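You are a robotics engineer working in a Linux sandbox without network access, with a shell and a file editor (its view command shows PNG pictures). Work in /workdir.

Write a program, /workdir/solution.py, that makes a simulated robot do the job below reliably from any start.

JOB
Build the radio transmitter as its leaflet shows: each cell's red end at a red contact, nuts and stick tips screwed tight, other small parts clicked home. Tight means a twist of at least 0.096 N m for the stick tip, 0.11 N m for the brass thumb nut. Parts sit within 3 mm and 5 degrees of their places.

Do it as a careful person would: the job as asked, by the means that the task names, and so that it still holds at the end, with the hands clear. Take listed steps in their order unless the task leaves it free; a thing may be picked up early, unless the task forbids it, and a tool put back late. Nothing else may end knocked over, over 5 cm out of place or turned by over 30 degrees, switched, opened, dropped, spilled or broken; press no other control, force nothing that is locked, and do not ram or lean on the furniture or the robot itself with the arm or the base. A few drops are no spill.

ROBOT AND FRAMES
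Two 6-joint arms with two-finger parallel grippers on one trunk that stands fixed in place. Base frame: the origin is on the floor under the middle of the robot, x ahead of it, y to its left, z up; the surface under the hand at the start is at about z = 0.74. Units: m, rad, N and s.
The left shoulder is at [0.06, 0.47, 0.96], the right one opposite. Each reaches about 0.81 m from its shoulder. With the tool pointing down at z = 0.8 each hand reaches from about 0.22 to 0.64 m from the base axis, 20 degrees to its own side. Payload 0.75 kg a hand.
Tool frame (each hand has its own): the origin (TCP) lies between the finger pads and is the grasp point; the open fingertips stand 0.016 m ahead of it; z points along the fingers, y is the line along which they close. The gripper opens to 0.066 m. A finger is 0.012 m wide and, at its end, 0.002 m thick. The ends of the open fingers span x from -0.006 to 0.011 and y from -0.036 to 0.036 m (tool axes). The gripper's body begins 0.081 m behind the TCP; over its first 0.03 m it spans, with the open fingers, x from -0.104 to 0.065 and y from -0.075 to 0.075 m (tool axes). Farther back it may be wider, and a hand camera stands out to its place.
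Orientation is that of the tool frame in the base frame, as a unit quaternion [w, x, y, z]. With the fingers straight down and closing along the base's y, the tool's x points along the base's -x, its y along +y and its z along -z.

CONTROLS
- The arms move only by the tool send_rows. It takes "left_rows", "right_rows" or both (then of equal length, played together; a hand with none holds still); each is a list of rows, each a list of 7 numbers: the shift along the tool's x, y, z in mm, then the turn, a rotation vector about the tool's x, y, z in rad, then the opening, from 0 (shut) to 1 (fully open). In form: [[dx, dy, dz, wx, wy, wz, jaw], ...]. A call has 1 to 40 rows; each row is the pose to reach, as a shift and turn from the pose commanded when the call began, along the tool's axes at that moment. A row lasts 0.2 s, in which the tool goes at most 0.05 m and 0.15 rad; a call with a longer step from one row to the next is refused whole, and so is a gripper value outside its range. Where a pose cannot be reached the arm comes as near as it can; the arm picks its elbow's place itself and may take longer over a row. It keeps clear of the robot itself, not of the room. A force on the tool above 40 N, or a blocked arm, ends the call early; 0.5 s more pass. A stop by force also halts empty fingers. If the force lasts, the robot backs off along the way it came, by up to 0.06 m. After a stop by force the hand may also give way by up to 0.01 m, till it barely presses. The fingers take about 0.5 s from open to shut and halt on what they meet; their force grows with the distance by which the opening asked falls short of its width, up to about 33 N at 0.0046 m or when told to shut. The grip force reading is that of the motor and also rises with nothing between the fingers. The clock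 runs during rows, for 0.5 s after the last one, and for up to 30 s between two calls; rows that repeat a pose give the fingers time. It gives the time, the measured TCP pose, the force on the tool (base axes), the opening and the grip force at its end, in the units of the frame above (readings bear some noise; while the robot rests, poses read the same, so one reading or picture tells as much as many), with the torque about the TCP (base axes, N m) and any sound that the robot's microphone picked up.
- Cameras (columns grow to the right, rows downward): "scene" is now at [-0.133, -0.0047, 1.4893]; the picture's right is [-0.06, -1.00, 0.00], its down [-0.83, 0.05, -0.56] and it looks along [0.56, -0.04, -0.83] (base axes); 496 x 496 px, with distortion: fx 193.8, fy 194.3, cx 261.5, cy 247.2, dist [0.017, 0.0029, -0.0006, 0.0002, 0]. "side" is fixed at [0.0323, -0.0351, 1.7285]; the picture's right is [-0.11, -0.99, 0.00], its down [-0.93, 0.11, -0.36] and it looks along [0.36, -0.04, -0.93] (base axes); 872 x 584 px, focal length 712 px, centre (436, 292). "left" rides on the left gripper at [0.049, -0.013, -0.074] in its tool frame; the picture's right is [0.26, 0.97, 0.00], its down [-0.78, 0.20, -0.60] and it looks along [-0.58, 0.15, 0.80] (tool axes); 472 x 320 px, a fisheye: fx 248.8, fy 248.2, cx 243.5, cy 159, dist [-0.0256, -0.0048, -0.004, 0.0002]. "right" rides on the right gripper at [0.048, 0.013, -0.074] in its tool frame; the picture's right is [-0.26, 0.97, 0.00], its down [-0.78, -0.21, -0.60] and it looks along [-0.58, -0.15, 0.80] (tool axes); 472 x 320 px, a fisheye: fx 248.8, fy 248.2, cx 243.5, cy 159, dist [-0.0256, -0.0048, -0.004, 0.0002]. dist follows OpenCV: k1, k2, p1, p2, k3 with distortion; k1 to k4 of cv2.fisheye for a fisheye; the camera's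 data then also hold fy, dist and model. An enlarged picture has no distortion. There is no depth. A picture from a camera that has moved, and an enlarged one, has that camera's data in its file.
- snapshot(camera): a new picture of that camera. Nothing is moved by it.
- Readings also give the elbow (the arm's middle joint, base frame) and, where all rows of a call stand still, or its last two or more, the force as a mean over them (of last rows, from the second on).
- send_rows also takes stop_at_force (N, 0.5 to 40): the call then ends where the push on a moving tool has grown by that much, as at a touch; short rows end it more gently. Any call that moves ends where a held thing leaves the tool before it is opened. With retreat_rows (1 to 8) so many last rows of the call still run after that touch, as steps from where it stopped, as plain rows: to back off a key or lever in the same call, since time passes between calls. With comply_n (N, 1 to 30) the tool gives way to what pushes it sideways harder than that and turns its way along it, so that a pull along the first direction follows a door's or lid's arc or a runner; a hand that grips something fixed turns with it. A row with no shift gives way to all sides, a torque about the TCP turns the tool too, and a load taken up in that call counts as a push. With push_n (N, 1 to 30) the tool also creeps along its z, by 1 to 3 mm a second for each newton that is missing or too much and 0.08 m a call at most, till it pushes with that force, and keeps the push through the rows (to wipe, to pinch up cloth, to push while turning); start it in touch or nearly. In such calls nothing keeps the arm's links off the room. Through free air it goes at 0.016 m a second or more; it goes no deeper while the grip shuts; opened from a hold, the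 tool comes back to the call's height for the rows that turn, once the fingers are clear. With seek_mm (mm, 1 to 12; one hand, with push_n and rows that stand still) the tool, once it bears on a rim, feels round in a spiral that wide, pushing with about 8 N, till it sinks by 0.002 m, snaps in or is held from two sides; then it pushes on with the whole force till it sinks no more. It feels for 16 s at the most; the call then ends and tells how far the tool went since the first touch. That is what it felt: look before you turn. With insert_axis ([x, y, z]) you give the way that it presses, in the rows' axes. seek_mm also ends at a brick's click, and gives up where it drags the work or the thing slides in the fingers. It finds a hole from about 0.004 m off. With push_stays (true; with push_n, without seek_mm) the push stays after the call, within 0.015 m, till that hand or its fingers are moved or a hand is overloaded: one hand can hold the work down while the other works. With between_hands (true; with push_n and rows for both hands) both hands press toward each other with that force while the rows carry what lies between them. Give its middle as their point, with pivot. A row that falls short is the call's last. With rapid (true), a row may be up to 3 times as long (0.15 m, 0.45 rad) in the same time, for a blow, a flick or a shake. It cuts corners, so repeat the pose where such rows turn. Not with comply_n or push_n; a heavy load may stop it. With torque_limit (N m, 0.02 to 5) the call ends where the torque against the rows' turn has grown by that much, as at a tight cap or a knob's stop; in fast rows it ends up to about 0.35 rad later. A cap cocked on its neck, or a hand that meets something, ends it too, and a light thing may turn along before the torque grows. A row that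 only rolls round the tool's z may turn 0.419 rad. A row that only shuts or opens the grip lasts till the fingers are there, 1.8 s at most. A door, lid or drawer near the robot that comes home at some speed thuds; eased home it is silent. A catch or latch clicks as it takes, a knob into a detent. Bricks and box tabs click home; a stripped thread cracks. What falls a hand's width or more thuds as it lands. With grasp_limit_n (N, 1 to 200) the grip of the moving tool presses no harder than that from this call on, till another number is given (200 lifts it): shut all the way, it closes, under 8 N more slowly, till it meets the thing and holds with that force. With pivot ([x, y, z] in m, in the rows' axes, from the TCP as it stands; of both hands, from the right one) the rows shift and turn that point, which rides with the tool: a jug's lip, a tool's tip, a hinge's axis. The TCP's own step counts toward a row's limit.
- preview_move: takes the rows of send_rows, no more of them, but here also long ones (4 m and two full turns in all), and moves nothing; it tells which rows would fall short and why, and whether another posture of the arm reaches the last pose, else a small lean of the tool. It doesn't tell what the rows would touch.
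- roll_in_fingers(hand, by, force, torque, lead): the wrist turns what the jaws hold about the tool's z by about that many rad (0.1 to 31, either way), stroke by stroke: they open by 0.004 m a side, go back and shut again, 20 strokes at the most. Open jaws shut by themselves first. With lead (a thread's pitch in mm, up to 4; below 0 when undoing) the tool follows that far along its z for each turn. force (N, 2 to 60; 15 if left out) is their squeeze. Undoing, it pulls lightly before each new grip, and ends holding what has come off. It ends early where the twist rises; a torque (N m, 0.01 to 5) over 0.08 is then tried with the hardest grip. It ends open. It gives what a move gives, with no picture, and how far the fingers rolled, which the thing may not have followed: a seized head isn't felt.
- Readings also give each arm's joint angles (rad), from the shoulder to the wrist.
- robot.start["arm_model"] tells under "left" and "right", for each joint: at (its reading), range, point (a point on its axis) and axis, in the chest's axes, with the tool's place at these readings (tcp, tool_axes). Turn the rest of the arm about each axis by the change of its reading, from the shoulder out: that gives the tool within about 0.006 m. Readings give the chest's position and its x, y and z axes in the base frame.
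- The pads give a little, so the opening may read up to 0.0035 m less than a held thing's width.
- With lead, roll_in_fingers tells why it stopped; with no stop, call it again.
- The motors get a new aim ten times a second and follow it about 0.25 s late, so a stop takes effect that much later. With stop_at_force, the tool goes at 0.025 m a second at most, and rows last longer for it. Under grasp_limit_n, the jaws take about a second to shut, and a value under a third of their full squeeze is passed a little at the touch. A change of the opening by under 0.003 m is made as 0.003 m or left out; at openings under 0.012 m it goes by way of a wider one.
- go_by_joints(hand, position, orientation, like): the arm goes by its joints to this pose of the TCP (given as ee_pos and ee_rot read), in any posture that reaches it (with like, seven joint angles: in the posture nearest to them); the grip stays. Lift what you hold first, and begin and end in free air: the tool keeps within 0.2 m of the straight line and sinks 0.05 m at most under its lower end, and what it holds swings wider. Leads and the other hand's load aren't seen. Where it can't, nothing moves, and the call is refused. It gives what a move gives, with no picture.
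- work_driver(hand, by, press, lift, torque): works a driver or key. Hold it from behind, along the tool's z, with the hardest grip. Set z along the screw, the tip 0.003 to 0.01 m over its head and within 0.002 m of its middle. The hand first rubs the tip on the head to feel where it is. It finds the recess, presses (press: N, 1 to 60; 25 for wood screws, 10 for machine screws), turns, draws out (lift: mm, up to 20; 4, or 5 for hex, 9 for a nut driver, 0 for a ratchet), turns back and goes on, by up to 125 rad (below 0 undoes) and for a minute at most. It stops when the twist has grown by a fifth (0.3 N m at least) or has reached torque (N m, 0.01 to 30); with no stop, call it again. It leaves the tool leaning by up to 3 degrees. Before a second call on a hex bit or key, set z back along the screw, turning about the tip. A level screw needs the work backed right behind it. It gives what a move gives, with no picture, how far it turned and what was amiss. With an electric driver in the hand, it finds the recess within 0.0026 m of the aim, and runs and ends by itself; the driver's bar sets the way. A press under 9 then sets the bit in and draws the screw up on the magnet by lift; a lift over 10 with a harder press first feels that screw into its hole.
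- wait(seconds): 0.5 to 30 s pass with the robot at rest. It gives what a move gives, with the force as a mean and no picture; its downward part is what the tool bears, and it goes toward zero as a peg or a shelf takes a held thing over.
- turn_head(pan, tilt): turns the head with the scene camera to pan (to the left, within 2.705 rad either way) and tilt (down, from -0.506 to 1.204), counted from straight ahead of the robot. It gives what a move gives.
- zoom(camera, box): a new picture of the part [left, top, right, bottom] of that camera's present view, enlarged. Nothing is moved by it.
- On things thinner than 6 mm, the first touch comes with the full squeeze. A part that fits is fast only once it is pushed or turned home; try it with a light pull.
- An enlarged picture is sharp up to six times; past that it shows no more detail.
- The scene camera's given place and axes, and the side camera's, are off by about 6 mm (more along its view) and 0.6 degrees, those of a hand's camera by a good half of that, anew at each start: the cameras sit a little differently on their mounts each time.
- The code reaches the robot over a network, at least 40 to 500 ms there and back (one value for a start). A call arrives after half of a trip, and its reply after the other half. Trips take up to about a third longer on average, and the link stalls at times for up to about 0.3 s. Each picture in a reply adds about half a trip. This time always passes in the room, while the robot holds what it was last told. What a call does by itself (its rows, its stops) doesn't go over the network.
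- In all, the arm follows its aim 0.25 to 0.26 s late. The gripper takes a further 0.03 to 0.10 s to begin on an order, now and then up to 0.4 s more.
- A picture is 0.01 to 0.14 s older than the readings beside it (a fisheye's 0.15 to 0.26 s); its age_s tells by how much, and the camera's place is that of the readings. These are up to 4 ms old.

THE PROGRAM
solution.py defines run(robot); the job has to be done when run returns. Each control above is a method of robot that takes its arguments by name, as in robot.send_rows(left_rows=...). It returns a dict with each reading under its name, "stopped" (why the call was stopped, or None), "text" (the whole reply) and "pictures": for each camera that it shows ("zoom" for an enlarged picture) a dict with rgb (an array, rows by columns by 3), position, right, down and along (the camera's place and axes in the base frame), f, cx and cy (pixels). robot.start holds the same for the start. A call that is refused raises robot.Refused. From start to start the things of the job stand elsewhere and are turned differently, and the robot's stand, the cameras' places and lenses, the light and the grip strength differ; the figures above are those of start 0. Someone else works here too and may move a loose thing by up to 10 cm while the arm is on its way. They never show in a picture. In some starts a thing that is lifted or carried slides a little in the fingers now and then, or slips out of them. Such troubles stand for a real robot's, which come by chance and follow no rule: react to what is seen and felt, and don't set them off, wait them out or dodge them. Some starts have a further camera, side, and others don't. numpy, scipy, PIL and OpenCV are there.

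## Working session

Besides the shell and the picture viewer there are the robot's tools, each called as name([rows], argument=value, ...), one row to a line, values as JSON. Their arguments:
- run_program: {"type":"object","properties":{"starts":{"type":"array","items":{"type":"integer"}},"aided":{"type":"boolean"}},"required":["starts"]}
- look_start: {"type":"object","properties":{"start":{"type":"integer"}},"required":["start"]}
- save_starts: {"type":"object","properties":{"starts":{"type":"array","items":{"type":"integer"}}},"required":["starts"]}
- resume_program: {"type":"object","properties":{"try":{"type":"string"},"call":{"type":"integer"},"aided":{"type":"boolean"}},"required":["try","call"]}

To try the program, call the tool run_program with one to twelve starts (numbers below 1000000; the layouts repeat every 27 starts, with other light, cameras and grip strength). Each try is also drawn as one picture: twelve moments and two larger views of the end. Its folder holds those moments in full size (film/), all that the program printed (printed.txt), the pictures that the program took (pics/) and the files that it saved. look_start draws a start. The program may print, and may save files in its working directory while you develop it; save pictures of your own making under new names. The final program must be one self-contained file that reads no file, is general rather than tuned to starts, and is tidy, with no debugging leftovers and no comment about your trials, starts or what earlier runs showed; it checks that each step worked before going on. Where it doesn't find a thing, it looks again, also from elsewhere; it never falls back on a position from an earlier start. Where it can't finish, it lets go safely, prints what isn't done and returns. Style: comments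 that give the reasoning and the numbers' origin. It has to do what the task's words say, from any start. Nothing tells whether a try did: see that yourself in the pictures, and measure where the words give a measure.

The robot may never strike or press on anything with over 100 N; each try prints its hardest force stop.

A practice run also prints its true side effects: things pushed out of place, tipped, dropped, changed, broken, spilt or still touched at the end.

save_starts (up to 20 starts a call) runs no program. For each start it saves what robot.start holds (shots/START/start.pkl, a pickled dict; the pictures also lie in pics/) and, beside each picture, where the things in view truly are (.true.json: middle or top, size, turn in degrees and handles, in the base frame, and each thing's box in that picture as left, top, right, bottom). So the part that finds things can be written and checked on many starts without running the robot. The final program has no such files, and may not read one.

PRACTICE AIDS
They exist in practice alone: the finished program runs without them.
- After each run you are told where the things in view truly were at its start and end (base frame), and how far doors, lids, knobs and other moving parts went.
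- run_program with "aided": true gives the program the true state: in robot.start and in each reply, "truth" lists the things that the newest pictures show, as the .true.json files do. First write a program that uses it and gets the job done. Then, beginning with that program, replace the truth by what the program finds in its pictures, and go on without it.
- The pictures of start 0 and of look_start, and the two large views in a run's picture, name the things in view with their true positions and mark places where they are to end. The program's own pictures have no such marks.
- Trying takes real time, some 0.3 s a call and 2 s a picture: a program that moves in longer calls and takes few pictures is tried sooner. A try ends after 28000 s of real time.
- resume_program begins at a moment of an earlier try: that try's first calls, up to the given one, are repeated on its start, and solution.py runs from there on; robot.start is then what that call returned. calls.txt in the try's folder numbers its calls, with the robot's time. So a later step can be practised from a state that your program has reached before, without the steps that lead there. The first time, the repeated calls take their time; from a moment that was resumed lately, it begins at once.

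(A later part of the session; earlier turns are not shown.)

View /tmp/m.png

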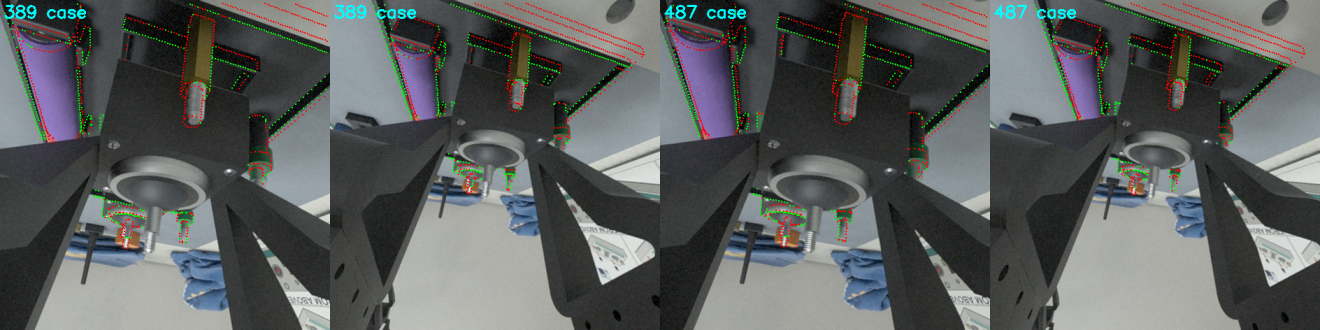

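```bash
cd /workdir && ls && wc -l src/*.py && cat src/70_skills.py
```

```text
__pycache__
dev
final.py
mont.py
old
pics
runs
shots
show_truth.py
solution.py
src
start0
summ.py
    17 src/00_head.py
   182 src/10_geometry.py
   134 src/15_kit.py
   285 src/20_vision.py
   272 src/25_finding.py
    68 src/30_kinematics.py
   325 src/40_hand.py
   306 src/50_planning.py
   321 src/60_bench.py
   392 src/70_skills.py
   232 src/80_job.py
  2534 total
# ----------------------------------------------------------------------------------------------
# Handling one part: take it, set it down, seat it, press it, screw it on, and check it.
# ----------------------------------------------------------------------------------------------

@dataclass
class Hold:
    """A part in a hand; G is the tool's pose in the part's frame, origin the tool's pose when it gripped."""
    hand: Hand
    kind: Kind
    G: np.ndarray
    width: float
    origin: np.ndarray

    @property
    def T(self):
        return self.hand.T @ inv(self.G)

    @property
    def foot(self):
        """The point of the part that has to find its place, in the tool frame."""
        return apply(inv(self.G), self.kind.middle * (self.kind is CELL))

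    @property
    def corners(self):
        return apply(inv(self.G), skin(self.kind.pieces, 15))


def centred(kind, G, width):
    """The grip G as the closing pads leave it: square to the faces that they meet, with the part midway."""
    grips = grips_of(kind)
    candidates = (twins(kind, 72)[:, None] @ grips.G[grips.width == width]).reshape(-1, 4, 4)
    like = candidates[np.argmax(np.einsum('nij,ij->n', candidates[:, :3, :3], G[:3, :3]))]
    R = swing(G[:3, 1], like[:3, 1]) @ G[:3, :3]
    pad = apply(G, PAD)
    return pose(pad - R[:, 1] * (R[:, 1] @ (pad - like[:3, 3])) - R @ PAD, R)


def roomy_opening(terrain, tools, width):
    """The widest opening of the jaws that costs nothing more at these tool poses than a narrow one."""
    openings = [min(round(width + extra), round(JAW_OPEN)) for extra in (14, 9, 5)]
    prices = [terrain.crowding(np.array(tools), hand_shape(opening)).max() for opening in openings]
    return next(opening for opening, price in zip(openings, prices) if price <= prices[-1] + 0.15)


def spans(hand, width):
    """Whether the jaws are as wide as this; the pads give, so they read about 1.1 mm less."""
    return abs(hand.width + 1.1 - width) < 2.7


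class Fitter(Bench):
    def __init__(self, robot):
        super().__init__(robot)
        self.hold = None

    # ---- taking and leaving ----

    def rise(self, hand):
        hand.move(self.raised(hand, hand.T, hand.T[2, 3] + 30), 0.25)

    def approach(self, hand, part, G, width):
        """Bring the open fingers round the part, after a last look from just above it."""
        kind, tool = part.kind, part.T @ G
        self.park(but=hand)
        slew = angle_between(G[:3, 1], centred(kind, G, width)[:3, 1])
        hand.set_jaws(roomy_opening(self.terrain(part), [tool], slewed_width(width, slew)))
        above = apply(part.T, kind.corners)[:, 2].max() - apply(tool, fingers(hand.opening).points)[:, 2].min()
        # Pads that lean come down along their own plane, or the lower one would land on the part.
        up = (EZ - tool[2, 1] * tool[:3, 1]) / (1 - tool[2, 1] ** 2)
        self.travel(hand, shifted(tool, min(above + 14, 45) * up))
        hand.rest(2)
        shot = self.shot(hand, part.middle, 2 * kind.radius + 25, part)
        fit = fit_in([shot], kind.mesh, part.T, spread([1.5, 1.5, 0.4], min(3, 60 / kind.radius)))
        merit = merit_of(kind, [shot], self.ground(), fit.T)
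        trace('last look', kind.name, fit.match, fit.count, merit, gap(part.T, fit.T)[:3], gap(part.T, fit.T)[3:] / DEG)
        trace.keep('last look', shots=[shot], kind=kind.name, T=part.T, found=fit.T, things=self.things(part) + [(fingers(hand.width), hand.T)])
        # Glare and shade may spoil either the colours or the edges, but not both.
        if fit.match < (0.3 if merit > 0.1 else 0.4 if merit > -0.4 else 0.6):
            raise Trouble(f'the {kind.name} has moved')
        part.T = nearest_twin(fit.T, part.T, kind.symmetry)
        if hand.settle(part.T @ G, PAD, 0.3, 1.0, up)[2] > 3.5:
            raise Trouble(f'the fingers are held up above the {kind.name}')

    @staticmethod
    def grip(hand, kind, width):
        hand.set_jaws(0, 3)
        if not spans(hand, width):
            hand.rest(3)
        trace('gripped', hand.width, width)
        if not spans(hand, width):
            raise Trouble(f'the grip on the {kind.name} is {hand.width:.0f} mm wide, not {width:.0f}')

    def take(self, hand, part, G, width):
        self.approach(hand, part, G, width)
        self.grip(hand, part.kind, width)
        self.hold = Hold(hand, part.kind, centred(part.kind, inv(part.T) @ hand.T, width), width, hand.T)
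        self.loose.remove(part)
        self.rise(hand)
        self.look_at_hold()
        # A part that is jammed in the case lifts it, and is then put back.
        if part.kind is not COVER and (np.abs(apply(inv(self.case), part.middle)[:2]) < (66, 95)).all():
            covering = [(part.kind.mesh, self.hold.T), (fingers(hand.width), hand.T)]
            if self.case_as_seen([hand.look((part.middle + self.case[:3, 3]) / 2, 260)], covering) is None:
                raise Trouble(f'the case has come along with the {part.kind.name}')

    def look_at_hold(self):
        """Find how the part sits in the fingers now, and give the view."""
        hold = self.hold
        hand, kind = hold.hand, hold.kind
        hand.rest(2)
        if not spans(hand, hold.width):
            raise Trouble(f'the {kind.name} has slipped')
        shot = self.shot(hand, apply(hold.T, kind.middle), 2 * kind.radius + 20)
        # Between flat pads it can only slide along them and turn about the line on which they close.
        pads = pose(apply(hand.T, PAD), hand.T[:3, :3])
        still, slid = (fit_in([shot], kind.mesh, hold.T, spread([mm, 0.4, mm], [0.8, degrees, 0.8], pads, hold.T))
                       for mm, degrees in ((0.8, 2), (3.5, 9)))
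        fit = slid if slid.match > still.match + 0.08 else still
        trace('in hand', kind.name, still.match, slid.match, fit.count, gap(hold.G, inv(fit.T) @ hand.T) / np.repeat([1, DEG], 3))
        trace.keep('in hand', shots=[shot], kind=kind.name, T=hold.T, found=fit.T, things=self.things() + [(fingers(hand.width), hand.T)])
        if fit.match < 0.25:
            raise Trouble(f'the {kind.name} does not show in the fingers as it should')
        hold.G = inv(nearest_twin(fit.T, hold.T, kind.symmetry)) @ hand.T
        return shot.view

    def let_go(self):
        """Open and rise; the part counts as loose till it is found to be home."""
        hold = self.hold
        hand, part = hold.hand, Part(hold.kind, hold.T, hold.hand.clicks > 0)
        hand.relax()
        self.hold = None
        self.loose.append(part)
        hand.set_jaws(roomy_opening(self.terrain(part), [hand.T], hold.width), 4)
        self.rise(hand)
        return part

    def put(self, tool):
        """From above, set the held part down where the tool has this pose."""
        self.hold.hand.settle(tool, self.hold.foot, 0, 3)
        self.hold.hand.clicks = 0
        return self.let_go()

    # ---- sliding ----

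    def shove(self, part):
        """With the shut fingers, push a part that no grip can get at 25 mm along, towards more room."""
        kind, others, options = part.kind, self.terrain(part), []
        outline, spots = apply(part.T, skin(kind.pieces, 3)), free_spots(others, kind)[0]
        middle = outline.mean(0)
        for way in about_z(np.arange(0, 360, 30) * DEG + self.rng.random()) @ EX:
            if way[0] < 0 and middle[0] + 25 * way[0] < BOARD_X[0] + 20:       # the table ends 38 mm beyond the board
                continue
            goal, ahead = shifted(part.T, 25 * way), np.vstack([outline + d * way for d in (8, 16, 25)])
            price = (3 * (others.under(ahead) > ahead[:, 2] + 2).any() + 0.4 * hardship(self.hands, others, kind, goal)
                     + 0.04 * np.linalg.norm(spots - middle - 25 * way, axis=1).min())
            in_line = outline[np.abs((outline - middle) @ np.cross(EZ, way)) < 7]
            for gap_behind in (6, 14):
                reach = ((middle - in_line) @ way).max() + gap_behind
                start, step = middle - reach * way, (gap_behind + 25) * way
                start[2] = max(others.under(np.linspace(start, start + step), 4).max(), outline[:, 2].min()) + 3.5
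                tools, prices = poke_prices(self.hands, self.terrain(), start)
                prices = (prices + poke_prices(self.hands, others, start + step)[1]) / 2
                side, k = np.unravel_index(prices.argmin(), prices.shape)
                if start[2] < outline[:, 2].max() - 3:
                    options.append((price + prices.min(), self.hands[side], tools[k], pokes()[1][k], step, goal))
        price, hand, tool, point, step, goal = min(options, key=lambda option: option[0], default=[np.inf] * 6)
        trace('shove', price, step, goal[:3, 3] if options else 0, tool[:3, 2] if options else 0)
        if np.isfinite(price):
            self.park(but=hand)
            hand.set_jaws(0, 3)
            self.travel(hand, shifted(tool, 30 * EZ))
            hand.settle(tool, point, 0, 2)
            hand.move(shifted(tool, step), 0.1)
            hand.move(shifted(tool, 0.8 * step + 5 * EZ), 0.1)
            part.T = goal
            self.rise(hand)
        else:
            self.refute(part)

    def slide_case(self, goal):
        """Slide the empty case along the board to another pose."""
        grips = grips_of(EMPTY_CASE)
        prices = holding_prices(self.hands, self.terrain(), self.case[None], grips)[:, 0]
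        if not np.isfinite(prices.min()):
            raise Trouble('there is no way to take hold of the case')
        side, k = np.unravel_index(prices.argmin(), prices.shape)
        hand, width = self.hands[side], grips.width[k]
        self.measure_case(hand)
        tool = self.case @ grips.G[k]
        hand.set_jaws(width + 8)
        self.travel(hand, shifted(tool, 30 * EZ))
        hand.settle(tool, PAD, 0.3, 1.0)
        self.grip(hand, EMPTY_CASE, width)
        tool = hand.T
        hand.move(goal @ inv(self.case) @ tool, 0.05, load=-2 * EZ)
        hand.relax()
        self.place_case(hand.T @ inv(tool) @ self.case)
        hand.set_jaws(width + 8, 4)
        self.rise(hand)

    # ---- seating ----

    def case_as_seen(self, views, covering, doubt=spread([2.5, 2.5, 0.8], [0.25, 0.25, 1.5])):
        """The case's pose as one hand's camera has it from one place, with these things before it; None if it isn't there."""
        backdrops = [Drawing(view, [(BOARD, IDENTITY)] + covering) for view in views]
        fit = align(views, self.assembly(), self.case, doubt, backdrops)
        trace('case', fit.match, fit.count, gap(self.case, fit.T)[:3], gap(self.case, fit.T)[3:] / DEG)
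        trace.keep('case', shots=views, mesh=self.assembly(), T=self.case, found=fit.T, things=[(BOARD, IDENTITY)] + covering)
        return fit.T if fit.match > 0.45 and fit.count > 120 else None

    def measure_case(self, hand):
        middle = apply(self.case, (0, 0, 15))
        self.go_to_view(hand, self.terrain(), middle, 60, (), 185, 10)
        covering = [(part.kind.mesh, part.T) for part in self.loose] + [(fingers(hand.width), hand.T)]
        case = self.case_as_seen([hand.look(middle, 240)], covering)
        if case is None:
            raise Trouble('the case is not where it was')
        self.place_case(case)

    def seat(self, local):
        """From above, bring the held part into its place, given in the case's frame, and push it home."""
        hold = self.hold
        hand, kind = hold.hand, hold.kind
        for tries in (1, 2, 3):
            views = [self.look_at_hold(), hand.look(apply(self.case, local[:3, 3] / 2), 260)]
            case = self.case_as_seen(views, [(kind.mesh, hold.T), (fingers(hand.width), hand.T)])
            if case is not None:
                self.place_case(case)
            elif kind is COVER:         # it hides the case, which has been looked at just before
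                case = self.case
            else:
                raise Trouble('the case is not where it was')
            tool, hand.clicks = case @ local @ hold.G, 0
            hand.settle(tool, hold.foot, kind.entry + 2.5, 0.6)
            if self.sink(hand, tool, hold.foot, kind.entry - 1.5):
                # Beyond about 20 N the part slides in the fingers.
                self.push(hand, tool, hold.foot, range(8, 21, 3) if kind.clicks else ())
                # With no click it has most likely caught on the rim, and would topple if it were let go.
                if hand.clicks > 0 or not kind.clicks or tries > 1:
                    return
            hand.move(shifted(hand.T, 16 * EZ), 0.25)
        raise Trouble(f'the {kind.name} does not go in')

    @staticmethod
    def sink(hand, tool, point, rim):
        """Go down by feel till something bears. If a point of the tool is then still rim mm too high, feel round."""
        aim, tries = tool, 0
        for _ in range(50):
            height = (apply(hand.T, point) - apply(tool, point))[2]
            if height < -3 or hand.bears and height < rim:
                return True
            if hand.bears:
                tries += 1
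                if tries > 16:
                    break
                aim = shifted(tool, about_z(1.1 * tries) @ EX * (0.6 + 0.1 * tries))
            hand.inch(aim, point, 0 if hand.bears else 1.5)
            trace('sink', apply(hand.T, point) - apply(tool, point), gap(tool, hand.T)[3:] / DEG, hand.force, tries)
        return False

    @staticmethod
    def push(hand, tool, point, forces):
        """Press straight down, harder step by step, till a click is heard."""
        for force in forces:
            height = (apply(hand.T, point) - apply(tool, point))[2]
            if hand.clicks > 0 or height < -3:
                break
            hand.move(shifted(tool, (height - 0.5) * EZ), load=-force * EZ, hold=2)
            trace('push', force, apply(hand.T, point) - apply(tool, point), hand.force, hand.width)

    def press(self, part, seat):
        """Press a part that stands in its seat home with the shut fingers, on the middle of its top."""
        kind, home = part.kind, self.case @ seat
        top = np.r_[part.middle[:2], apply(home, kind.corners)[:, 2].max()]
        proud = apply(part.T, kind.corners)[:, 2].max() - top[2]
        tools, prices = poke_prices(self.hands, self.terrain(part), top)
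        if not np.isfinite(prices.min()):
            raise Trouble(f'there is no way to press the {kind.name}')
        side, k = np.unravel_index(prices.argmin(), prices.shape)
        hand, point = self.hands[side], pokes()[1][k]
        self.park(but=hand)
        hand.set_jaws(0, 3)
        self.travel(hand, shifted(tools[k], (proud + 20) * EZ))
        hand.rest(2)
        # This posture has its own small error, which the part's place as seen from here takes out.
        shot = self.shot(hand, part.middle, 2 * kind.radius + 25, part)
        fit = fit_in([shot], kind.mesh, part.T, spread([1.2, 1.2, 0.3], 0.3))
        tool = shifted(tools[k], (fit.T - part.T)[:3, 3] * (fit.match > 0.4))
        hand.clicks = 0
        hand.settle(tool, point, proud + 2.5, 0.7)
        self.sink(hand, tool, point, np.inf)
        self.push(hand, tool, point, range(8, 33, 4))
        part.fast = part.fast or hand.clicks > 0
        hand.relax()
        self.rise(hand)
        return hand

    # ---- screwing ----

    def best_stroke(self, part):
        """The hand, the grip and the run of poses that screw a part on with the least ado."""
        grips, terrain, found = grips_of(part.kind), self.terrain(part), []
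        for hand, k in itertools.product(self.hands, np.flatnonzero(grips.G[:, 2, 2] < -0.6)):
            poses, price = widest_stroke(hand, terrain, part.kind, pose(part.T[:3, 3]), grips.G[k], grips.width[k])
            if len(poses) > 2:
                found.append((price + 2 * grips.price[k] + 16 / (len(poses) - 1), hand, grips.G[k], poses))
        if not found:
            raise Trouble(f'there is no room to turn the {part.kind.name}')
        trace('stroke', [(f[0], f[1].side, f[2][:3, 2], len(f[3])) for f in [min(found, key=lambda f: f[0])]])
        return min(found, key=lambda f: f[0])[1:]

    def follow_case(self, hand, part):
        """Look at the case past the fingers, which are round the part; gives how far it has turned clockwise."""
        before, place = self.case, part.T[:3, 3]
        case = self.case_as_seen([hand.look((place + before[:3, 3]) / 2, 260)],
                                 [(part.kind.mesh, part.T), (fingers(hand.width), hand.T)],
                                 spread([1.2, 1.2, 0.6], [0.25, 0.25, 4], pose(place), before))
        if case is None:
            raise Trouble('the case is not where it was')
        self.place_case(case)
        part.T = pose(apply(self.case @ inv(before), place), part.T[:3, :3])
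        return -gap(before, self.case)[5]

    def stroke(self, hand, part, G, span, left, twists):
        """Turn the gripped part, which is left mm from its seat, through one stroke; True once it is tight.

        The twists that are felt are added to the list.
        """
        start, angle, along = part.T, 0.0, 0.0
        while angle < span - 0.01:
            # From the first touch the twist grows by 0.05 N m with each notch.
            notches = 1 if max(twists) > 0.07 else 2 if left - PITCH * angle / (2 * np.pi) < 0.9 else 4
            angles = np.minimum(angle + NOTCH * np.arange(1, notches + 1), span)
            # The push keeps the thread in touch and the case on the board.
            hand.follow([hand.model.joints(T) for T in start @ pose(R=about_z(-angles)) @ G], load=-4 * EZ)
            # Only the last joint runs freely enough to tell the twist; its own friction is 0.025 N m.
            twists.append((-hand.torque @ forward(hand.q)[:3, 2] - 0.025) / -G[2, 2])
            angle = angles[-1]
            trace('turn', angle / DEG, twists[-1], hand.force[2], hand.width)
            # The case stands loose, and it takes 0.2 N m to turn it along.
            if twists[-1] > 0.07:
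                along += self.follow_case(hand, part)
            # A free thread reads 0.07 N m at most. On a tight one the pads stick and slip, so the readings jump.
            if np.sum(np.array(twists) > part.kind.twist + 0.025) >= 3 or along > 3 * DEG:
                return True
        return False

    def screw(self, part, seat):
        """Turn a part that stands on its thread, stroke by stroke, till it is tight; gives the hand that did it."""
        kind, width, twists = part.kind, part.kind.pinches[0][2], [0.0]
        hand, G, poses = self.best_stroke(part)
        left, span, part.T = part.T[2, 3] - seat[2, 3], (len(poses) - 1) * NOTCH, poses[0]
        self.approach(hand, part, G, width)
        opening = hand.opening
        while True:
            part.T = pose((*part.T[:2, 3], seat[2, 3] + max(left, 0)), poses[0, :3, :3])
            self.grip(hand, kind, width)
            part.fast = self.stroke(hand, part, G, span, left, twists)
            left -= PITCH * span / (2 * np.pi)
            hand.relax()
            hand.set_jaws(opening, 3)
            if part.fast or left < -2 * PITCH:
                break
            back = part.T @ pose(6 * EZ, about_z(np.arange(-span, 0.01, NOTCH))) @ G
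            hand.follow([hand.model.joints(T) for T in back], hold=3)
            self.follow_case(hand, part)
            trace('height', (inv(self.case) @ part.T)[:3, 3], left, max(twists))
            hand.settle(part.T @ G, PAD, 0.3, 1.0)
        self.rise(hand)
        return hand

    # ---- checking ----

    def examine(self, part, hand, seat):
        """Sets the pose of a part at its seat from two sides, each time against the case; False if it isn't there."""
        kind, shots = part.kind, []
        for _ in range(2):
            self.go_to_view(hand, self.terrain(part), part.middle, min(kind.radius, 30), [s.view for s in shots],
                            165 + 0.4 * kind.radius)
            views = [hand.look(part.middle, 2 * kind.radius + 45), hand.look(apply(self.case, seat[:3, 3] / 2), 260)]
            case = self.case_as_seen(views, [(kind.mesh, part.T), (fingers(hand.width), hand.T)])
            if case is not None:
                if not shots:
                    self.place_case(case)
                views[0].T = self.case @ inv(case) @ views[0].T
            shots.append(Shot(views[0], Drawing(views[0], self.things(part) + [(fingers(hand.width), hand.T)])))
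        fit = max((fit_in(shots, kind.mesh, T, spread([1, 1, 2.5], min(2, 60 / kind.radius)), 0.3)
                   for T in (part.T, nearest_twin(self.case @ seat, part.T, kind.symmetry))), key=lambda f: f.match)
        trace('examined', kind.name, fit.match, fit.count, gap(nearest_twin(self.case @ seat, fit.T, kind.symmetry), fit.T) / np.repeat([1, DEG], 3))
        trace.keep('examined', shots=shots, kind=kind.name, T=part.T, found=fit.T, things=self.things(part))
        if fit.match > 0.4:
            part.T = fit.T
        return fit.match > 0.4
```

```bash
cd /workdir && cat src/60_bench.py
```

```text
# ----------------------------------------------------------------------------------------------
# The bench: what is known to be where, how it is looked at, and how the arms get about over it.
# ----------------------------------------------------------------------------------------------

BOARD_TOP = 748.0       # the table's height, as given, and the board's thickness
# Over the table's ends, in front of the shoulders, the arms hide nothing from the head camera.
PARKED = {side: inverse(pose((275, -s * 30, 50), np.diag([-1.0, 1, -1]))) for side, s in (('left', 1), ('right', -1))}
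SIGHT = unit([0, -0.3, 1])      # a hand camera looks at things in its picture's upper half, clear of the fingers


@dataclass(eq=False)
class Part:
    kind: Kind
    T: np.ndarray
    fast: bool = False      # whether it has clicked, or been screwed tight

    @property
    def middle(self):
        return apply(self.T, self.kind.middle)


class Bench:
    def __init__(self, robot):
        self.robot, self.rng = robot, np.random.default_rng(0)
        self.hands = [Hand(robot, side) for side in SHOULDERS]
        self.case, self.fitted, self.loose = IDENTITY, [], []       # fitted parts have poses in the case's frame
        self.leaflet = IDENTITY
        self.head = IDENTITY                                        # from the head camera's told pose to its true one
        self.refuted = []                                           # parts that a closer look did not bear out

    # ---- what is known ----

    def assembly(self):
        return Mesh(CASE.pieces + [piece.moved(part.T) for part in self.fitted for piece in part.kind.pieces])

    def place_case(self, T):
        """Note the case's pose as a camera has it; it does stand flat on the board."""
        self.case = pose(T[:3, 3] * (1, 1, 0), about_z(np.arctan2(T[1, 0], T[0, 0])))

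    def things(self, *without):
        return ([(BOARD, IDENTITY), (CASE, self.case)] + [(part.kind.mesh, self.case @ part.T) for part in self.fitted]
                + [(part.kind.mesh, part.T) for part in self.loose if part not in without])

    def of_kind(self, kind):
        return [part for part in self.loose if part.kind is kind]

    def missing(self, kind):
        return len(kind.seats) - sum(part.kind is kind for part in self.fitted)

    def room(self):
        return [(SURROUNDINGS, IDENTITY), (CARD, self.leaflet)]

    def terrain(self, *without, extra=()):
        return terrain_of([*self.things(*without), *self.room(), *extra])

    def behind_leaflet(self, spot):
        x, y, _ = apply(inv(self.leaflet), spot)
        return x > -5 and abs(y) < 220

    def ground(self):
        """What a loose part can rest on."""
        return terrain_of(self.things()[:2 + len(self.fitted)])

    # ---- getting about ----

    def travel(self, hand, goal, load=None):
        """Straight up as far as is needed, across by the joints, and straight down. load: a held part's corners."""
        terrain = self.terrain()
        points = np.vstack([points[::2] for points, _ in hand_shape(round(hand.width))] + ([] if load is None else [load]))
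        for level in (0, 70, 100, 130, 170, 210, 260):
            ends = [self.raised(hand, T, level) for T in (hand.T, goal)]
            first, last = (hand.model.joints(T) for T in ends)
            path = np.linspace(first, last, int(np.abs(last - first).max() / 0.04) + 2)
            # The arm trails its aim and cuts corners by about a centimetre.
            crowded = terrain.crowding(np.array([hand.model.tool(q) for q in path]), [(points, [(16, 14, 1)])]).any()
            if not crowded and clear_of_trunk(path).all():
                break
        if ends[0][2, 3] > hand.T[2, 3] + 1:
            hand.move(ends[0], 0.6)
        if hand.astray:
            hand.jump(hand.aim)
        hand.follow([last])
        if ends[1][2, 3] > goal[2, 3] + 1:
            hand.move(goal, 0.6)
        trace('travel', hand.side, level, gap(goal, hand.T)[:3])

    @staticmethod
    def raised(hand, T, level):
        """T lifted to a level, and drawn towards the shoulder if it would be out of reach there."""
        if level <= T[2, 3]:
            return T
        T = shifted(T, (level - T[2, 3]) * EZ)
        wrist = wrist_of(T) - hand.model.base[:3, 3]
        return shifted(T, -unit(wrist * (1, 1, 0)) * 1.1 * max(np.linalg.norm(wrist) - MAX_REACH - 1, 0))

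    def park(self, but=None):
        for hand in self.hands:
            if hand is not but and np.abs(hand.aim - PARKED[hand.side]).max() > 0.001:
                self.travel(hand, hand.model.tool(PARKED[hand.side]))
                hand.jump(PARKED[hand.side])
                hand.set_jaws(JAW_OPEN)

    def go_to_view(self, hand, terrain, point, size, before=(), nearest=170, least_slant=28, margin=22):
        """Bring the camera to where it sees a thing of this radius well, from another side than the views before."""
        n, rng = 2500, self.rng
        slant = rng.uniform(0, 50 * DEG, n)
        towards = about_z(rng.uniform(0, 2 * np.pi, n)) @ about_y(slant)
        eyes = point + rng.uniform(nearest, nearest + 70, n)[:, None] * towards[..., 2]
        tools = pose(eyes, towards @ about_z(rng.uniform(0, 2 * np.pi, n)) @ swing(SIGHT, -EZ)) @ inv(hand.model.mount)
        # From straight above the hand would shade the thing, and its top would glare.
        price = awkwardness(hand, tools) + 2 * ramp(slant, least_slant * DEG, (least_slant - 25) * DEG)
        price += np.linalg.norm(eyes - point, axis=1) / 200 + np.where(np.isinf(awkwardness(hand, pose(-20 * EX) @ tools)), 3, 0)
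        for view in before:
            price += 1.5 * ramp(towards[..., 2] @ unit(view.T[:3, 3] - point), np.cos(60 * DEG), 1)
            price += 0.2 * (tools[:, :3, :3] @ hand.model.mount[:3, 0]) @ view.T[:3, 0] / len(before)
        some = np.flatnonzero(np.isfinite(price))
        for offset in size * np.array([EX, -EX, EY, -EY]) / 2:
            line = point + offset + np.arange(size, nearest, 3)[:, None] * towards[some, None, :, 2]
            behind_trunk = (apply(inv(hand.model.base), line)[..., [0, 2]] < TRUNK_EDGE + 10).all(-1)
            price[some] += 0.8 * ((terrain.under(line) > line[..., 2]) | behind_trunk).any(1)
        points = np.vstack([points[::4] for points, _ in hand_shape(round(JAW_OPEN))])
        price[some] += terrain.crowding(tools[some], [(points, [(margin, margin, np.inf)])])
        if not np.isfinite(price.min()):
            raise Trouble(f'the {hand.side} camera cannot get a view')
        self.park(but=hand)
        self.travel(hand, tools[price.argmin()])
        hand.rest(2)

    def shot(self, hand, point, span, without=None):
        view = hand.look(point, span)
        return Shot(view, Drawing(view, self.things(without) + [(fingers(hand.width), hand.T)]))

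    # ---- the head camera ----

    def zoom_on(self, lens, xs, ys):
        """An enlarged picture of a patch of the bench; lens is any picture taken from the head's present place."""
        pixels = view_of(lens, self.head @ camera_pose(lens)).project(list(itertools.product(xs, ys, (0, 60))))
        size = np.array(lens['rgb'].shape[1::-1])
        half = np.clip(np.ptp(pixels, axis=0).max() / 2, size[0] / 12, size.min() / 2)
        middle = np.clip((pixels.min(0) + pixels.max(0)) / 2, half, size - half)
        picture = self.robot.zoom(camera='scene',
                                  box=[float(v) for v in (*(middle - half), *(middle + half))])['pictures']['zoom']
        return view_of(picture, self.head @ camera_pose(picture))

    def panorama(self):
        tiles = [self.zoom_on(self.lens, (-260, 180), (y - 135, y + 135)) for y in (-230, 0, 230)]
        return mosaic(tiles, np.array([-60.0, 0, 0]), (1100, 560))

    def find_board(self):
        """Sets the bench frame from the dark case on the grey board, and places the head camera by their edges."""
        for hand in self.hands:
            hand.jump(PARKED[hand.side])
        mesh, self.case, self.loose = Mesh(BOARD.pieces + CASE.pieces), IDENTITY, []
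        for pan, tilt in ((0, 0.95), (0, 0.8), (0.3, 0.95), (-0.3, 0.95)):
            self.robot.turn_head(pan=pan, tilt=tilt)
            self.lens = self.robot.snapshot(camera='scene')['pictures']['scene']
            self.head = pose((0, 0, -BOARD_TOP))
            view = self.zoom_on(self.lens, (100, 850), (-550, 550))
            self.head = inv(match_from_above(view, mesh)) @ self.head
            view = self.panorama()
            told = inv(self.head) @ view.T
            for doubt in (spread([12, 12, 8], 1.5), spread(2, 0.3)):
                fit = align([view], mesh, IDENTITY, doubt)
                view.T = inv(fit.T) @ view.T
            trace('board', fit.match, fit.count)
            if fit.match > 0.45:
                self.head = view.T @ inv(told)
                # The board is level and at a known height, whatever the head's told pose makes of it.
                origin = apply(inv(self.head), np.zeros(3))
                origin += (origin - told[:3, 3]) * (BOARD_TOP - origin[2]) / (origin[2] - told[2, 3])
                return pose(origin, about_z(-np.arctan2(self.head[1, 0], self.head[0, 0])))
        raise Trouble('the board and the case are not to be seen')

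    def find_leaflet(self):
        """Sets its pose by its white margin, which is lighter than the table and the wall; it measures 420 by 300 mm."""
        view = self.zoom_on(self.lens, (100, 800), (-400, 400))
        x, y, yaw = np.mgrid[150:231:4, -120:121:5, -12:13].reshape(3, -1)
        poses, light = pose(np.c_[x, y, 0 * x], about_z(yaw * DEG)), []
        for grow in (-8, 8):
            corners = oblong(150, 0, 300 + grow, 420 + grow, 0) @ about_y(-61 * DEG).T + TABLE * EZ
            outline = np.linspace(corners, np.roll(corners, 1, 0), 40).reshape(-1, 3)
            points = outline @ poses[:, :3, :3].transpose(0, 2, 1) + poses[:, None, :3, 3]
            light.append(sample(tone(view.smooth).mean(2), view.project(points)))
        self.leaflet = poses[np.tanh((light[0] - light[1]) / 0.06).mean(1).argmax()]
        trace('leaflet', self.leaflet[:2, 3], gap(IDENTITY, self.leaflet)[5] / DEG, np.tanh((light[0] - light[1]) / 0.06).mean(1).max())

    # ---- calibration ----

    def calibrate(self, hand):
        """Measure the arm on the case from many sides; till then it may be 2 cm from where it reads."""
        mesh, views, middle = Mesh(BOARD.pieces + CASE.pieces), [], np.array([0, 0, 15.0])
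        for _ in range(20):
            known = len(hand.model.sightings)
            # Every third view takes in the holders too, which steadies the arm's figures far from the case.
            aside = np.array([-100, 110 if hand.side == 'left' else -110, 0]) * (known % 3 == 2)
            self.go_to_view(hand, self.terrain(), middle + aside, 60, views, 195, 15, 50 if known < 2 else 30)
            view = hand.look(middle + 0.6 * aside, 330 if aside.any() else 240)
            doubt = hand.model.camera_doubt(hand.q)
            for shape, cov, seek in ((CASE, doubt, True), (mesh, spread(3, 1), False)):
                others = [(part.kind.mesh, part.T) for part in self.loose] + [(BOARD, IDENTITY)] * seek
                backdrop = Drawing(view, others + [(fingers(hand.width), view.T @ inv(hand.model.mount))])
                fit = place_camera(view, shape, cov, backdrop, seek)
                view.T = fit.T
            trace('calib', hand.side, fit.match, fit.count, gap(hand.T @ hand.model.mount, fit.T)[:3])
            if fit.match > 0.55:
                hand.model.learn(hand.q, fit.T, fit.cov)
                views.append(view)
            if len(views) == 10:
                return
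        raise Trouble(f'the {hand.side} camera does not make out the case')

    # ---- finding loose parts ----

    def overview(self):
        """With the arms aside, find the case and all loose parts anew in the head camera."""
        self.park()
        view, mesh = self.panorama(), self.assembly()
        backdrop = Drawing(view, [(BOARD, IDENTITY)])
        fit = align([view], mesh, self.case, spread([3, 3, 0.3], [0.1, 0.1, 2]), [backdrop])
        if fit.match < 0.45:
            found = align([view], mesh, match_from_above(view, mesh, 40), spread([8, 8, 0.3], [0.1, 0.1, 4]), [backdrop])
            fit = max(fit, found, key=lambda f: f.match)
        trace('overview case', fit.match, gap(self.case, fit.T))
        if np.abs(apply(fit.T, CASE.points) - apply(self.case, CASE.points)).max() > 3 and fit.match > 0.45:
            self.place_case(fit.T)
        self.take_stock(view)
        trace.keep('overview', view=view, things=self.things())

    def take_stock(self, view, kinds=(COVER, CELL, RADIO, DISPLAY, STICK, AERIAL, KNOB, NUT, TIP), extra=()):
        """Bring the list of loose parts up to date from one view; large parts first, as they hide small ones."""
        ground, before = self.ground(), self.loose
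        self.loose = [part for part in before if part.kind not in kinds]
        shot = Shot(view, Drawing(view, self.things() + list(extra)))
        for kind in kinds:
            wanted = self.missing(kind)
            # A part that is merely hidden scores nothing either way, and stays on the list.
            found = [(merit_of(kind, [shot], ground, part.T) + 0.75, part) for part in before if part.kind is kind]
            if sum(score > 1.15 for score, _ in found) < wanted:
                spots = colour_spots(view, shot.maps, shot.backdrop, ground, kind)
                leads = [(spot, None) for spot in spots if not self.behind_leaflet(spot)][:wanted + 3]
                for spot, guess in leads + [(apply(AERIAL_HOLDER, kind.middle), AERIAL_HOLDER)] * (kind is AERIAL):
                    poses = colour_poses(kind, [shot.evidence(kind, spot)], ground, spot, guess)
                    if merit_of(kind, [shot], ground, poses[0]) > 0.05:
                        score, T = max((sharpened(kind, [shot], ground, T) for T in poses), key=lambda f: f[0])
                        # From the head, an aerial in its holder has the outline of one that lies behind it.
                        found.append((score + 0.4 * (guess is not None and score > 0.6), Part(kind, T)))
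            trace('stock', kind.name, [(round(float(m), 2), p.middle.round().tolist()) for m, p in found])
            refuted = [part.middle for part in self.refuted if part.kind is kind]
            found = [(score - 0.3 * sum(np.linalg.norm(part.middle - p) < 10 for p in refuted), part) for score, part in found]
            kept = []
            for score, part in sorted(found, key=lambda f: -f[0]):
                if score > 0.6 and len(kept) < wanted and all(np.linalg.norm(part.middle - p.middle) > kind.radius for p in kept):
                    kept.append(part)
            self.loose += kept
            shot.backdrop = Drawing(view, [(kind.mesh, part.T) for part in kept], shot.backdrop)

    def search(self, kind):
        """Look over the board and round it with the hand cameras, first where the case hides things from the head."""
        for x, y in ((100, 70), (100, 210), (-30, 210), (-170, 210), (-150, 70), (0, 50), (200, 250), (-30, 320)):
            for hand, point in zip(self.hands, np.array([(x, y, 5.0), (x, -y, 5.0)])):
                with contextlib.suppress(Trouble):
                    self.go_to_view(hand, self.terrain(), point, 40, nearest=210, least_slant=10)
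                    view = hand.look(point, 280)
                    self.take_stock(view, [kind], [(fingers(hand.width), hand.T)])
                    trace.keep('search', view=view, things=self.things())
                if self.of_kind(kind):
                    return
        self.refuted = []
        raise Trouble(f'no {kind.name} is to be seen')

    def measure(self, part, hand):
        """Sets the part's exact pose from two to four sides with a hand camera."""
        kind, ground, terrain, shots = part.kind, self.ground(), self.terrain(part), []
        for count in range(1, 5):
            self.go_to_view(hand, terrain, part.middle, min(kind.radius, 30), [s.view for s in shots], 165 + 0.4 * kind.radius)
            shots.append(self.shot(hand, part.middle, 2 * kind.radius + 55, part))
            if count > 1:
                T, score, lead = pose_from(kind, shots, ground, part.T)
                trace.keep('measure', kind=kind.name, shots=shots, T=part.T, found=T, things=self.things(part), side=hand.side)
                trace('measure', kind.name, count, score, lead, apply(T, kind.middle), T[:3, 2])
                if score > 0.6:
                    part.T = T
                if score > (1.1, 0.9, 0.7)[count - 2] and lead >= (0.25, 0.12, 0)[count - 2]:
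                    return
                if score < 0.35:
                    break
        self.refute(part)
        raise Trouble(f'the {kind.name} is not where it seemed to be')

    def refute(self, part):
        """Strike a part off the list; the next look then favours other places for it."""
        self.loose.remove(part)
        self.refuted.append(part)


@functools.cache
def fingers_at(opening):
    return Mesh(finger_pieces(opening))


def fingers(opening):
    return fingers_at(round(opening * 2) / 2)


def match_from_above(view, mesh, turn=12):
    """The rough pose of a large thing lying on the level z = 0, by its light and dark, within turn degrees."""
    def from_above(image, middle, half, yaw=0.0):
        steps = [np.arange(-h, h + 1, 4.0) for h in half]
        points = np.stack([*np.meshgrid(*steps, indexing='ij'), np.zeros((len(steps[0]), len(steps[1])))], -1)
        return tone(sample(image, view.project(apply(pose(middle, about_z(yaw)), points))))

    middle, half = view.on_level(view.centre, 0), 4 * np.ceil(np.abs(mesh.points[:, :2]).max(0) / 4 + 4)
    template = from_above(cv2.GaussianBlur(Drawing(view, [(mesh, pose(middle))]).rgb, (0, 0), 1.5), middle, half)
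    found = []
    for yaw in np.arange(-turn, turn + 1, 2) * DEG:
        scores = cv2.matchTemplate(from_above(cv2.GaussianBlur(view.smooth, (0, 0), 1.5), middle, half + 200, yaw),
                                   template, cv2.TM_CCOEFF_NORMED)
        offset = 4.0 * np.array(np.unravel_index(scores.argmax(), scores.shape)) - 200
        found.append((scores.max(), pose(middle, about_z(yaw)) @ pose((*offset, 0))))
    trace('from above', max(f[0] for f in found))
    return max(found, key=lambda f: f[0])[1]
```

```bash
cd /workdir && cat src/80_job.py src/00_head.py
```

```text
# ----------------------------------------------------------------------------------------------
# The job.
# ----------------------------------------------------------------------------------------------

class Job(Fitter):
    def __init__(self, robot):
        super().__init__(robot)
        self.shaken, self.trouble = False, None     # whether the last step ended in trouble, and the last one met

    def attempt(self, step, *arguments):
        """Do a step, from a safe state; False if it met trouble."""
        try:
            if self.shaken:
                self.recover()
            self.shaken = False
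            step(*arguments)
        except (Trouble, self.robot.Refused, ValueError) as trouble:     # the last: a fit to a hopeless picture
            trace.fault(trouble)
            self.shaken, self.trouble = True, trouble
        return not self.shaken

    def recover(self):
        """Leave what is held in its seat or where it came from, and take the hands clear."""
        for hand in self.hands:
            hand.call('wait', seconds=0.5)
        hold = self.hold
        if hold and hold.hand.width > 2 and self.lodged(Part(hold.kind, hold.T)) is None:
            # Should the way back fail as well, the part is set down wherever it is then.
            tool, hold.origin = hold.origin, None
            if tool is None:
                corners = apply(hold.hand.T, hold.corners)
                tool = shifted(hold.hand.T, -(corners[:, 2] - self.terrain().under(corners)).min() * EZ)
            self.travel(hold.hand, shifted(tool, 30 * EZ), hold.corners)
            self.put(tool)
        elif hold and hold.hand.width > 2:
            self.let_go()
        self.hold = None
        for hand in self.hands:
            if hand.opening < hand.width - 1:
                hand.relax()
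                hand.set_jaws(hand.width + 8, 3)
        self.park()

    def prepare(self):
        frame = self.find_board()
        self.find_leaflet()
        for hand in self.hands:
            hand.model = Calibration(hand.side, inv(frame) @ pose(SHOULDERS[hand.side]))
        self.overview()
        case = self.case
        for hand in self.hands:
            self.calibrate(hand)
        self.overview()
        if self.case is not case:
            raise Trouble('the case has moved while the arms were measured on it')

    def secure(self):
        """Move inwards what lies along the board's front edge, where the first jolt could roll it off the table."""
        self.overview()
        for part in sorted(self.loose, key=lambda part: part.kind.radius):
            if not part.kind.symmetry and abs(part.T[1, 2]) > 0.8 and abs(part.middle[0] - BOARD_X[0]) < 7:
                self.move_aside(part)

    def bring_in_reach(self):
        """If a seat or a part behind the case is hard to reach, draw the case nearer, by less than 5 cm."""
        if not self.of_kind(COVER):
            self.search(COVER)
        now = case_price(self.hands, self.room(), self.case, self.loose)
        if now > 1.5:
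            places = [pose(about_z(bearing * DEG) @ EX * distance, about_z(turn * DEG))
                      for distance in (25, 38) for bearing in (150, 180) for turn in (0, 7)]
            prices = [case_price(self.hands, self.room(), place, self.loose) + 0.02 * np.linalg.norm(place[:3, 3])
                      for place in places]
            trace('case places', now, np.round(prices, 1))
            if min(prices) < now:
                self.slide_case(places[np.argmin(prices)])

    # ---- choosing ----

    def free_seats(self, kind):
        return [seat for seat in kind.seats
                if not any(part.kind is kind and np.linalg.norm(part.T[:3, 3] - seat[:3, 3]) < 10 for part in self.fitted)]

    def lodged(self, part):
        """The free seat in which a loose part stands, past its rim; None if it stands in none."""
        for seat in self.free_seats(part.kind):
            off = gap(nearest_twin(self.case @ seat, part.T, part.kind.symmetry), part.T)
            if np.hypot(*off[:2]) < 3.5 and -4 < off[2] < part.kind.entry - 0.5 and np.linalg.norm(off[3:]) < 10 * DEG:
                return seat
        return None

    def in_the_way(self, part, seat, plan):
        """The loose parts that lie on that seat, keep the hand from it, or would be hard to take once this part is in it."""
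        home, found = self.case @ seat, []
        seated = [(part.kind.mesh, home)]
        for other in self.loose:
            if other is not part and np.linalg.norm(other.middle - home[:3, 3]) < 140 + part.kind.radius:
                now, then = (hardship(self.hands, self.terrain(other, extra=extra), other.kind, other.T)
                             for extra in ((), seated))
                covered = terrain_of(seated).under(apply(other.T, skin(other.kind.pieces, 5)), -2).max() > 0
                freed = Plan(self.hands, self.terrain(part, other), part.kind, home) if plan.least > 5 else plan
                if covered or freed.least < plan.least - 2 or then > np.clip(now + 0.5, 1, 2.5):
                    found.append(other)
        return found

    def choose(self, kind):
        """The part of this kind and the seat that are the least trouble, the plan, and what is in the way."""
        options = []
        for part, seat in itertools.product(self.of_kind(kind), self.free_seats(kind)):
            plan = Plan(self.hands, self.terrain(part), kind, self.case @ seat)
            others = self.in_the_way(part, seat, plan)
            options.append((plan.best_grip(part.T, self.terrain(part), self.rng)[0] + 3 * len(others), part, seat, plan, others))
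        trace('options', [(round(float(o[0]), 1), o[1].middle.round().astype(int).tolist(), round(o[2][1, 3]), len(o[4])) for o in options])
        return min(options, key=lambda option: option[0])[1:]

    def hides_case(self, part):
        """Whether this is the cover and it lies on the case; beside it, their middles are at least 132 mm apart."""
        return part.kind is COVER and np.hypot(*(part.middle - self.case[:3, 3])[:2]) < 130

    def nearer_hand(self, part):
        return min(self.hands, key=lambda hand: np.linalg.norm(part.middle - hand.model.base[:3, 3]))

    # ---- fitting ----

    def carry(self, part, plan):
        """Take a part one step along a plan; gives it where it is let go, the hand, and whether that is its seat."""
        kind = part.kind
        price, hand = plan.best_grip(part.T, self.terrain(part), self.rng)[:2]
        hand = hand if np.isfinite(price) else self.nearer_hand(part)
        if kind is COVER and not self.hides_case(part):
            self.measure_case(hand)
        self.measure(part, hand)
        price, hand, part.T, G, width = plan.best_grip(part.T, self.terrain(part), self.rng)
        trace('grip', price, hand.side, (part.T @ G)[:3, 3], (part.T @ G)[:3, 2], width)
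        if not np.isfinite(price):
            self.shove(part)
            raise Trouble(f'there is no way to take the {kind.name}')
        self.take(hand, part, G, width)
        hold = self.hold
        for _ in range(3):
            price, T, is_seat = plan.best_release(hold, centred(kind, G, width))
            trace('release', price, is_seat, T[:3, 3], T[:3, 2], (T @ hold.G)[:3, 2])
            if not np.isfinite(price):
                raise Trouble(f'the {kind.name} cannot be set down as it is held')
            corners = hold.corners
            self.travel(hand, shifted(T @ hold.G, (kind.entry + 16 if is_seat else 25) * EZ), corners)
            self.look_at_hold()
            if np.abs(hold.corners - corners).max() < 2:        # or else it has slid on the way
                break
        if not is_seat:
            return self.put(T @ hold.G), hand, False
        self.seat(inv(self.case) @ T)
        return self.let_go(), hand, True

    def move_aside(self, part, extra=()):
        """Set a part down where there is room, also for these extra things, and where it has a good way to its seat."""
        plan = Plan(self.hands, self.terrain(part, extra=extra), part.kind, self.case @ self.free_seats(part.kind)[0])
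        plan.bar_seat()
        self.carry(part, plan)

    def finish(self, part, hand, seat):
        """Bring a part that stands in its seat home and see that it is; False if it has to come out again."""
        kind = part.kind
        for looks in (1, 2, 3, 4):
            if not self.examine(part, hand, seat) and not part.fast:
                self.loose.remove(part)
                raise Trouble(f'the {kind.name} is not in its seat')
            # Of the 3 mm and 5 degrees that are allowed, about a third is kept for the cameras' error.
            distance, angle = mismatch(self.case @ seat, part.T, kind.symmetry)
            home, proud = distance < 2 and angle < 3.5 * DEG, part.T[2, 3] - seat[2, 3]
            # Heights are seen to 0.4 mm; a thread that seemed tight a whole turn above its seat is tried again.
            if kind.twist and proud > 0.9 and looks < 3:
                part.fast = False
            if home and (part.fast or not (kind.clicks or kind.twist)):
                break
            if looks == 4:
                # What is all the way down after being pressed or turned so often is left as it is.
                if not (part.fast or (kind.clicks or kind.twist) and home and proud < 0.9):
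                    return False
                print(f'Doubtful: the {kind.name} seems {distance:.1f} mm and {angle / DEG:.0f} degrees off,',
                      'though it is fast.' if part.fast else 'but was not felt to go home.')
            elif not part.fast:
                if self.lodged(part) is None:
                    return False
                if kind.twist or kind.clicks:
                    hand = self.screw(part, seat) if kind.twist else self.press(part, seat)
        self.loose.remove(part)
        self.fitted.append(Part(kind, nearest_twin(seat, inv(self.case) @ part.T, kind.symmetry)))
        return True

    def fit_one(self, kind):
        """Bring a loose part of this kind home, or else move aside one that is in its way."""
        if all(self.lodged(part) is None for part in self.of_kind(kind)):
            self.overview()
        trace.mark(kind.name)
        if not self.of_kind(kind):
            self.search(kind)
        for part in self.of_kind(kind):
            seat = self.lodged(part)
            if seat is not None and self.finish(part, self.nearer_hand(part), seat):
                return
        part, seat, plan, others = self.choose(kind)
        if others:
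            self.move_aside(others[0], [(kind.mesh, self.case @ seat)])
            return
        for _ in range(5):
            if self.hides_case(part):       # which may have moved under it, and has to be seen first
                self.move_aside(part)
                return
            part, hand, seated = self.carry(part, plan)
            if seated and self.finish(part, hand, seat):
                return

    def build(self):
        if not any(self.attempt(self.prepare) for _ in range(3)):
            return
        for step in (self.secure, self.bring_in_reach):
            any(self.attempt(step) for _ in range(3))
        for kind in LEAFLET:
            for _ in range(8 + 6 * len(kind.seats)):
                if self.missing(kind):
                    self.attempt(self.fit_one, kind)
            if self.missing(kind):      # the later steps rest on this one
                return


def run(robot):
    job = Job(robot)
    job.build()
    any(job.attempt(job.park) for _ in range(3))
    undone = [f'{job.missing(kind)} x {kind.name}' for kind in LEAFLET if job.missing(kind)]
    print(f'Not done: {", ".join(undone)}. The last trouble: {job.trouble}.' if undone else 'The transmitter is built.')
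"""Builds the radio transmitter kit with two arms, in the order of its leaflet.

The head camera finds the board, the case and the loose parts. Each hand camera first measures, on
the case, where its own arm truly is, and then measures each part before and after it is gripped.
A planner picks the hand and the grip, and sets a part down in between where it has to be turned
over or handed across. Parts are seated by feel, and every step is checked in a picture.
"""

import contextlib
import functools
import itertools
import re
from dataclasses import dataclass

import cv2
import numpy as np
from scipy.spatial.transform import Rotation
```

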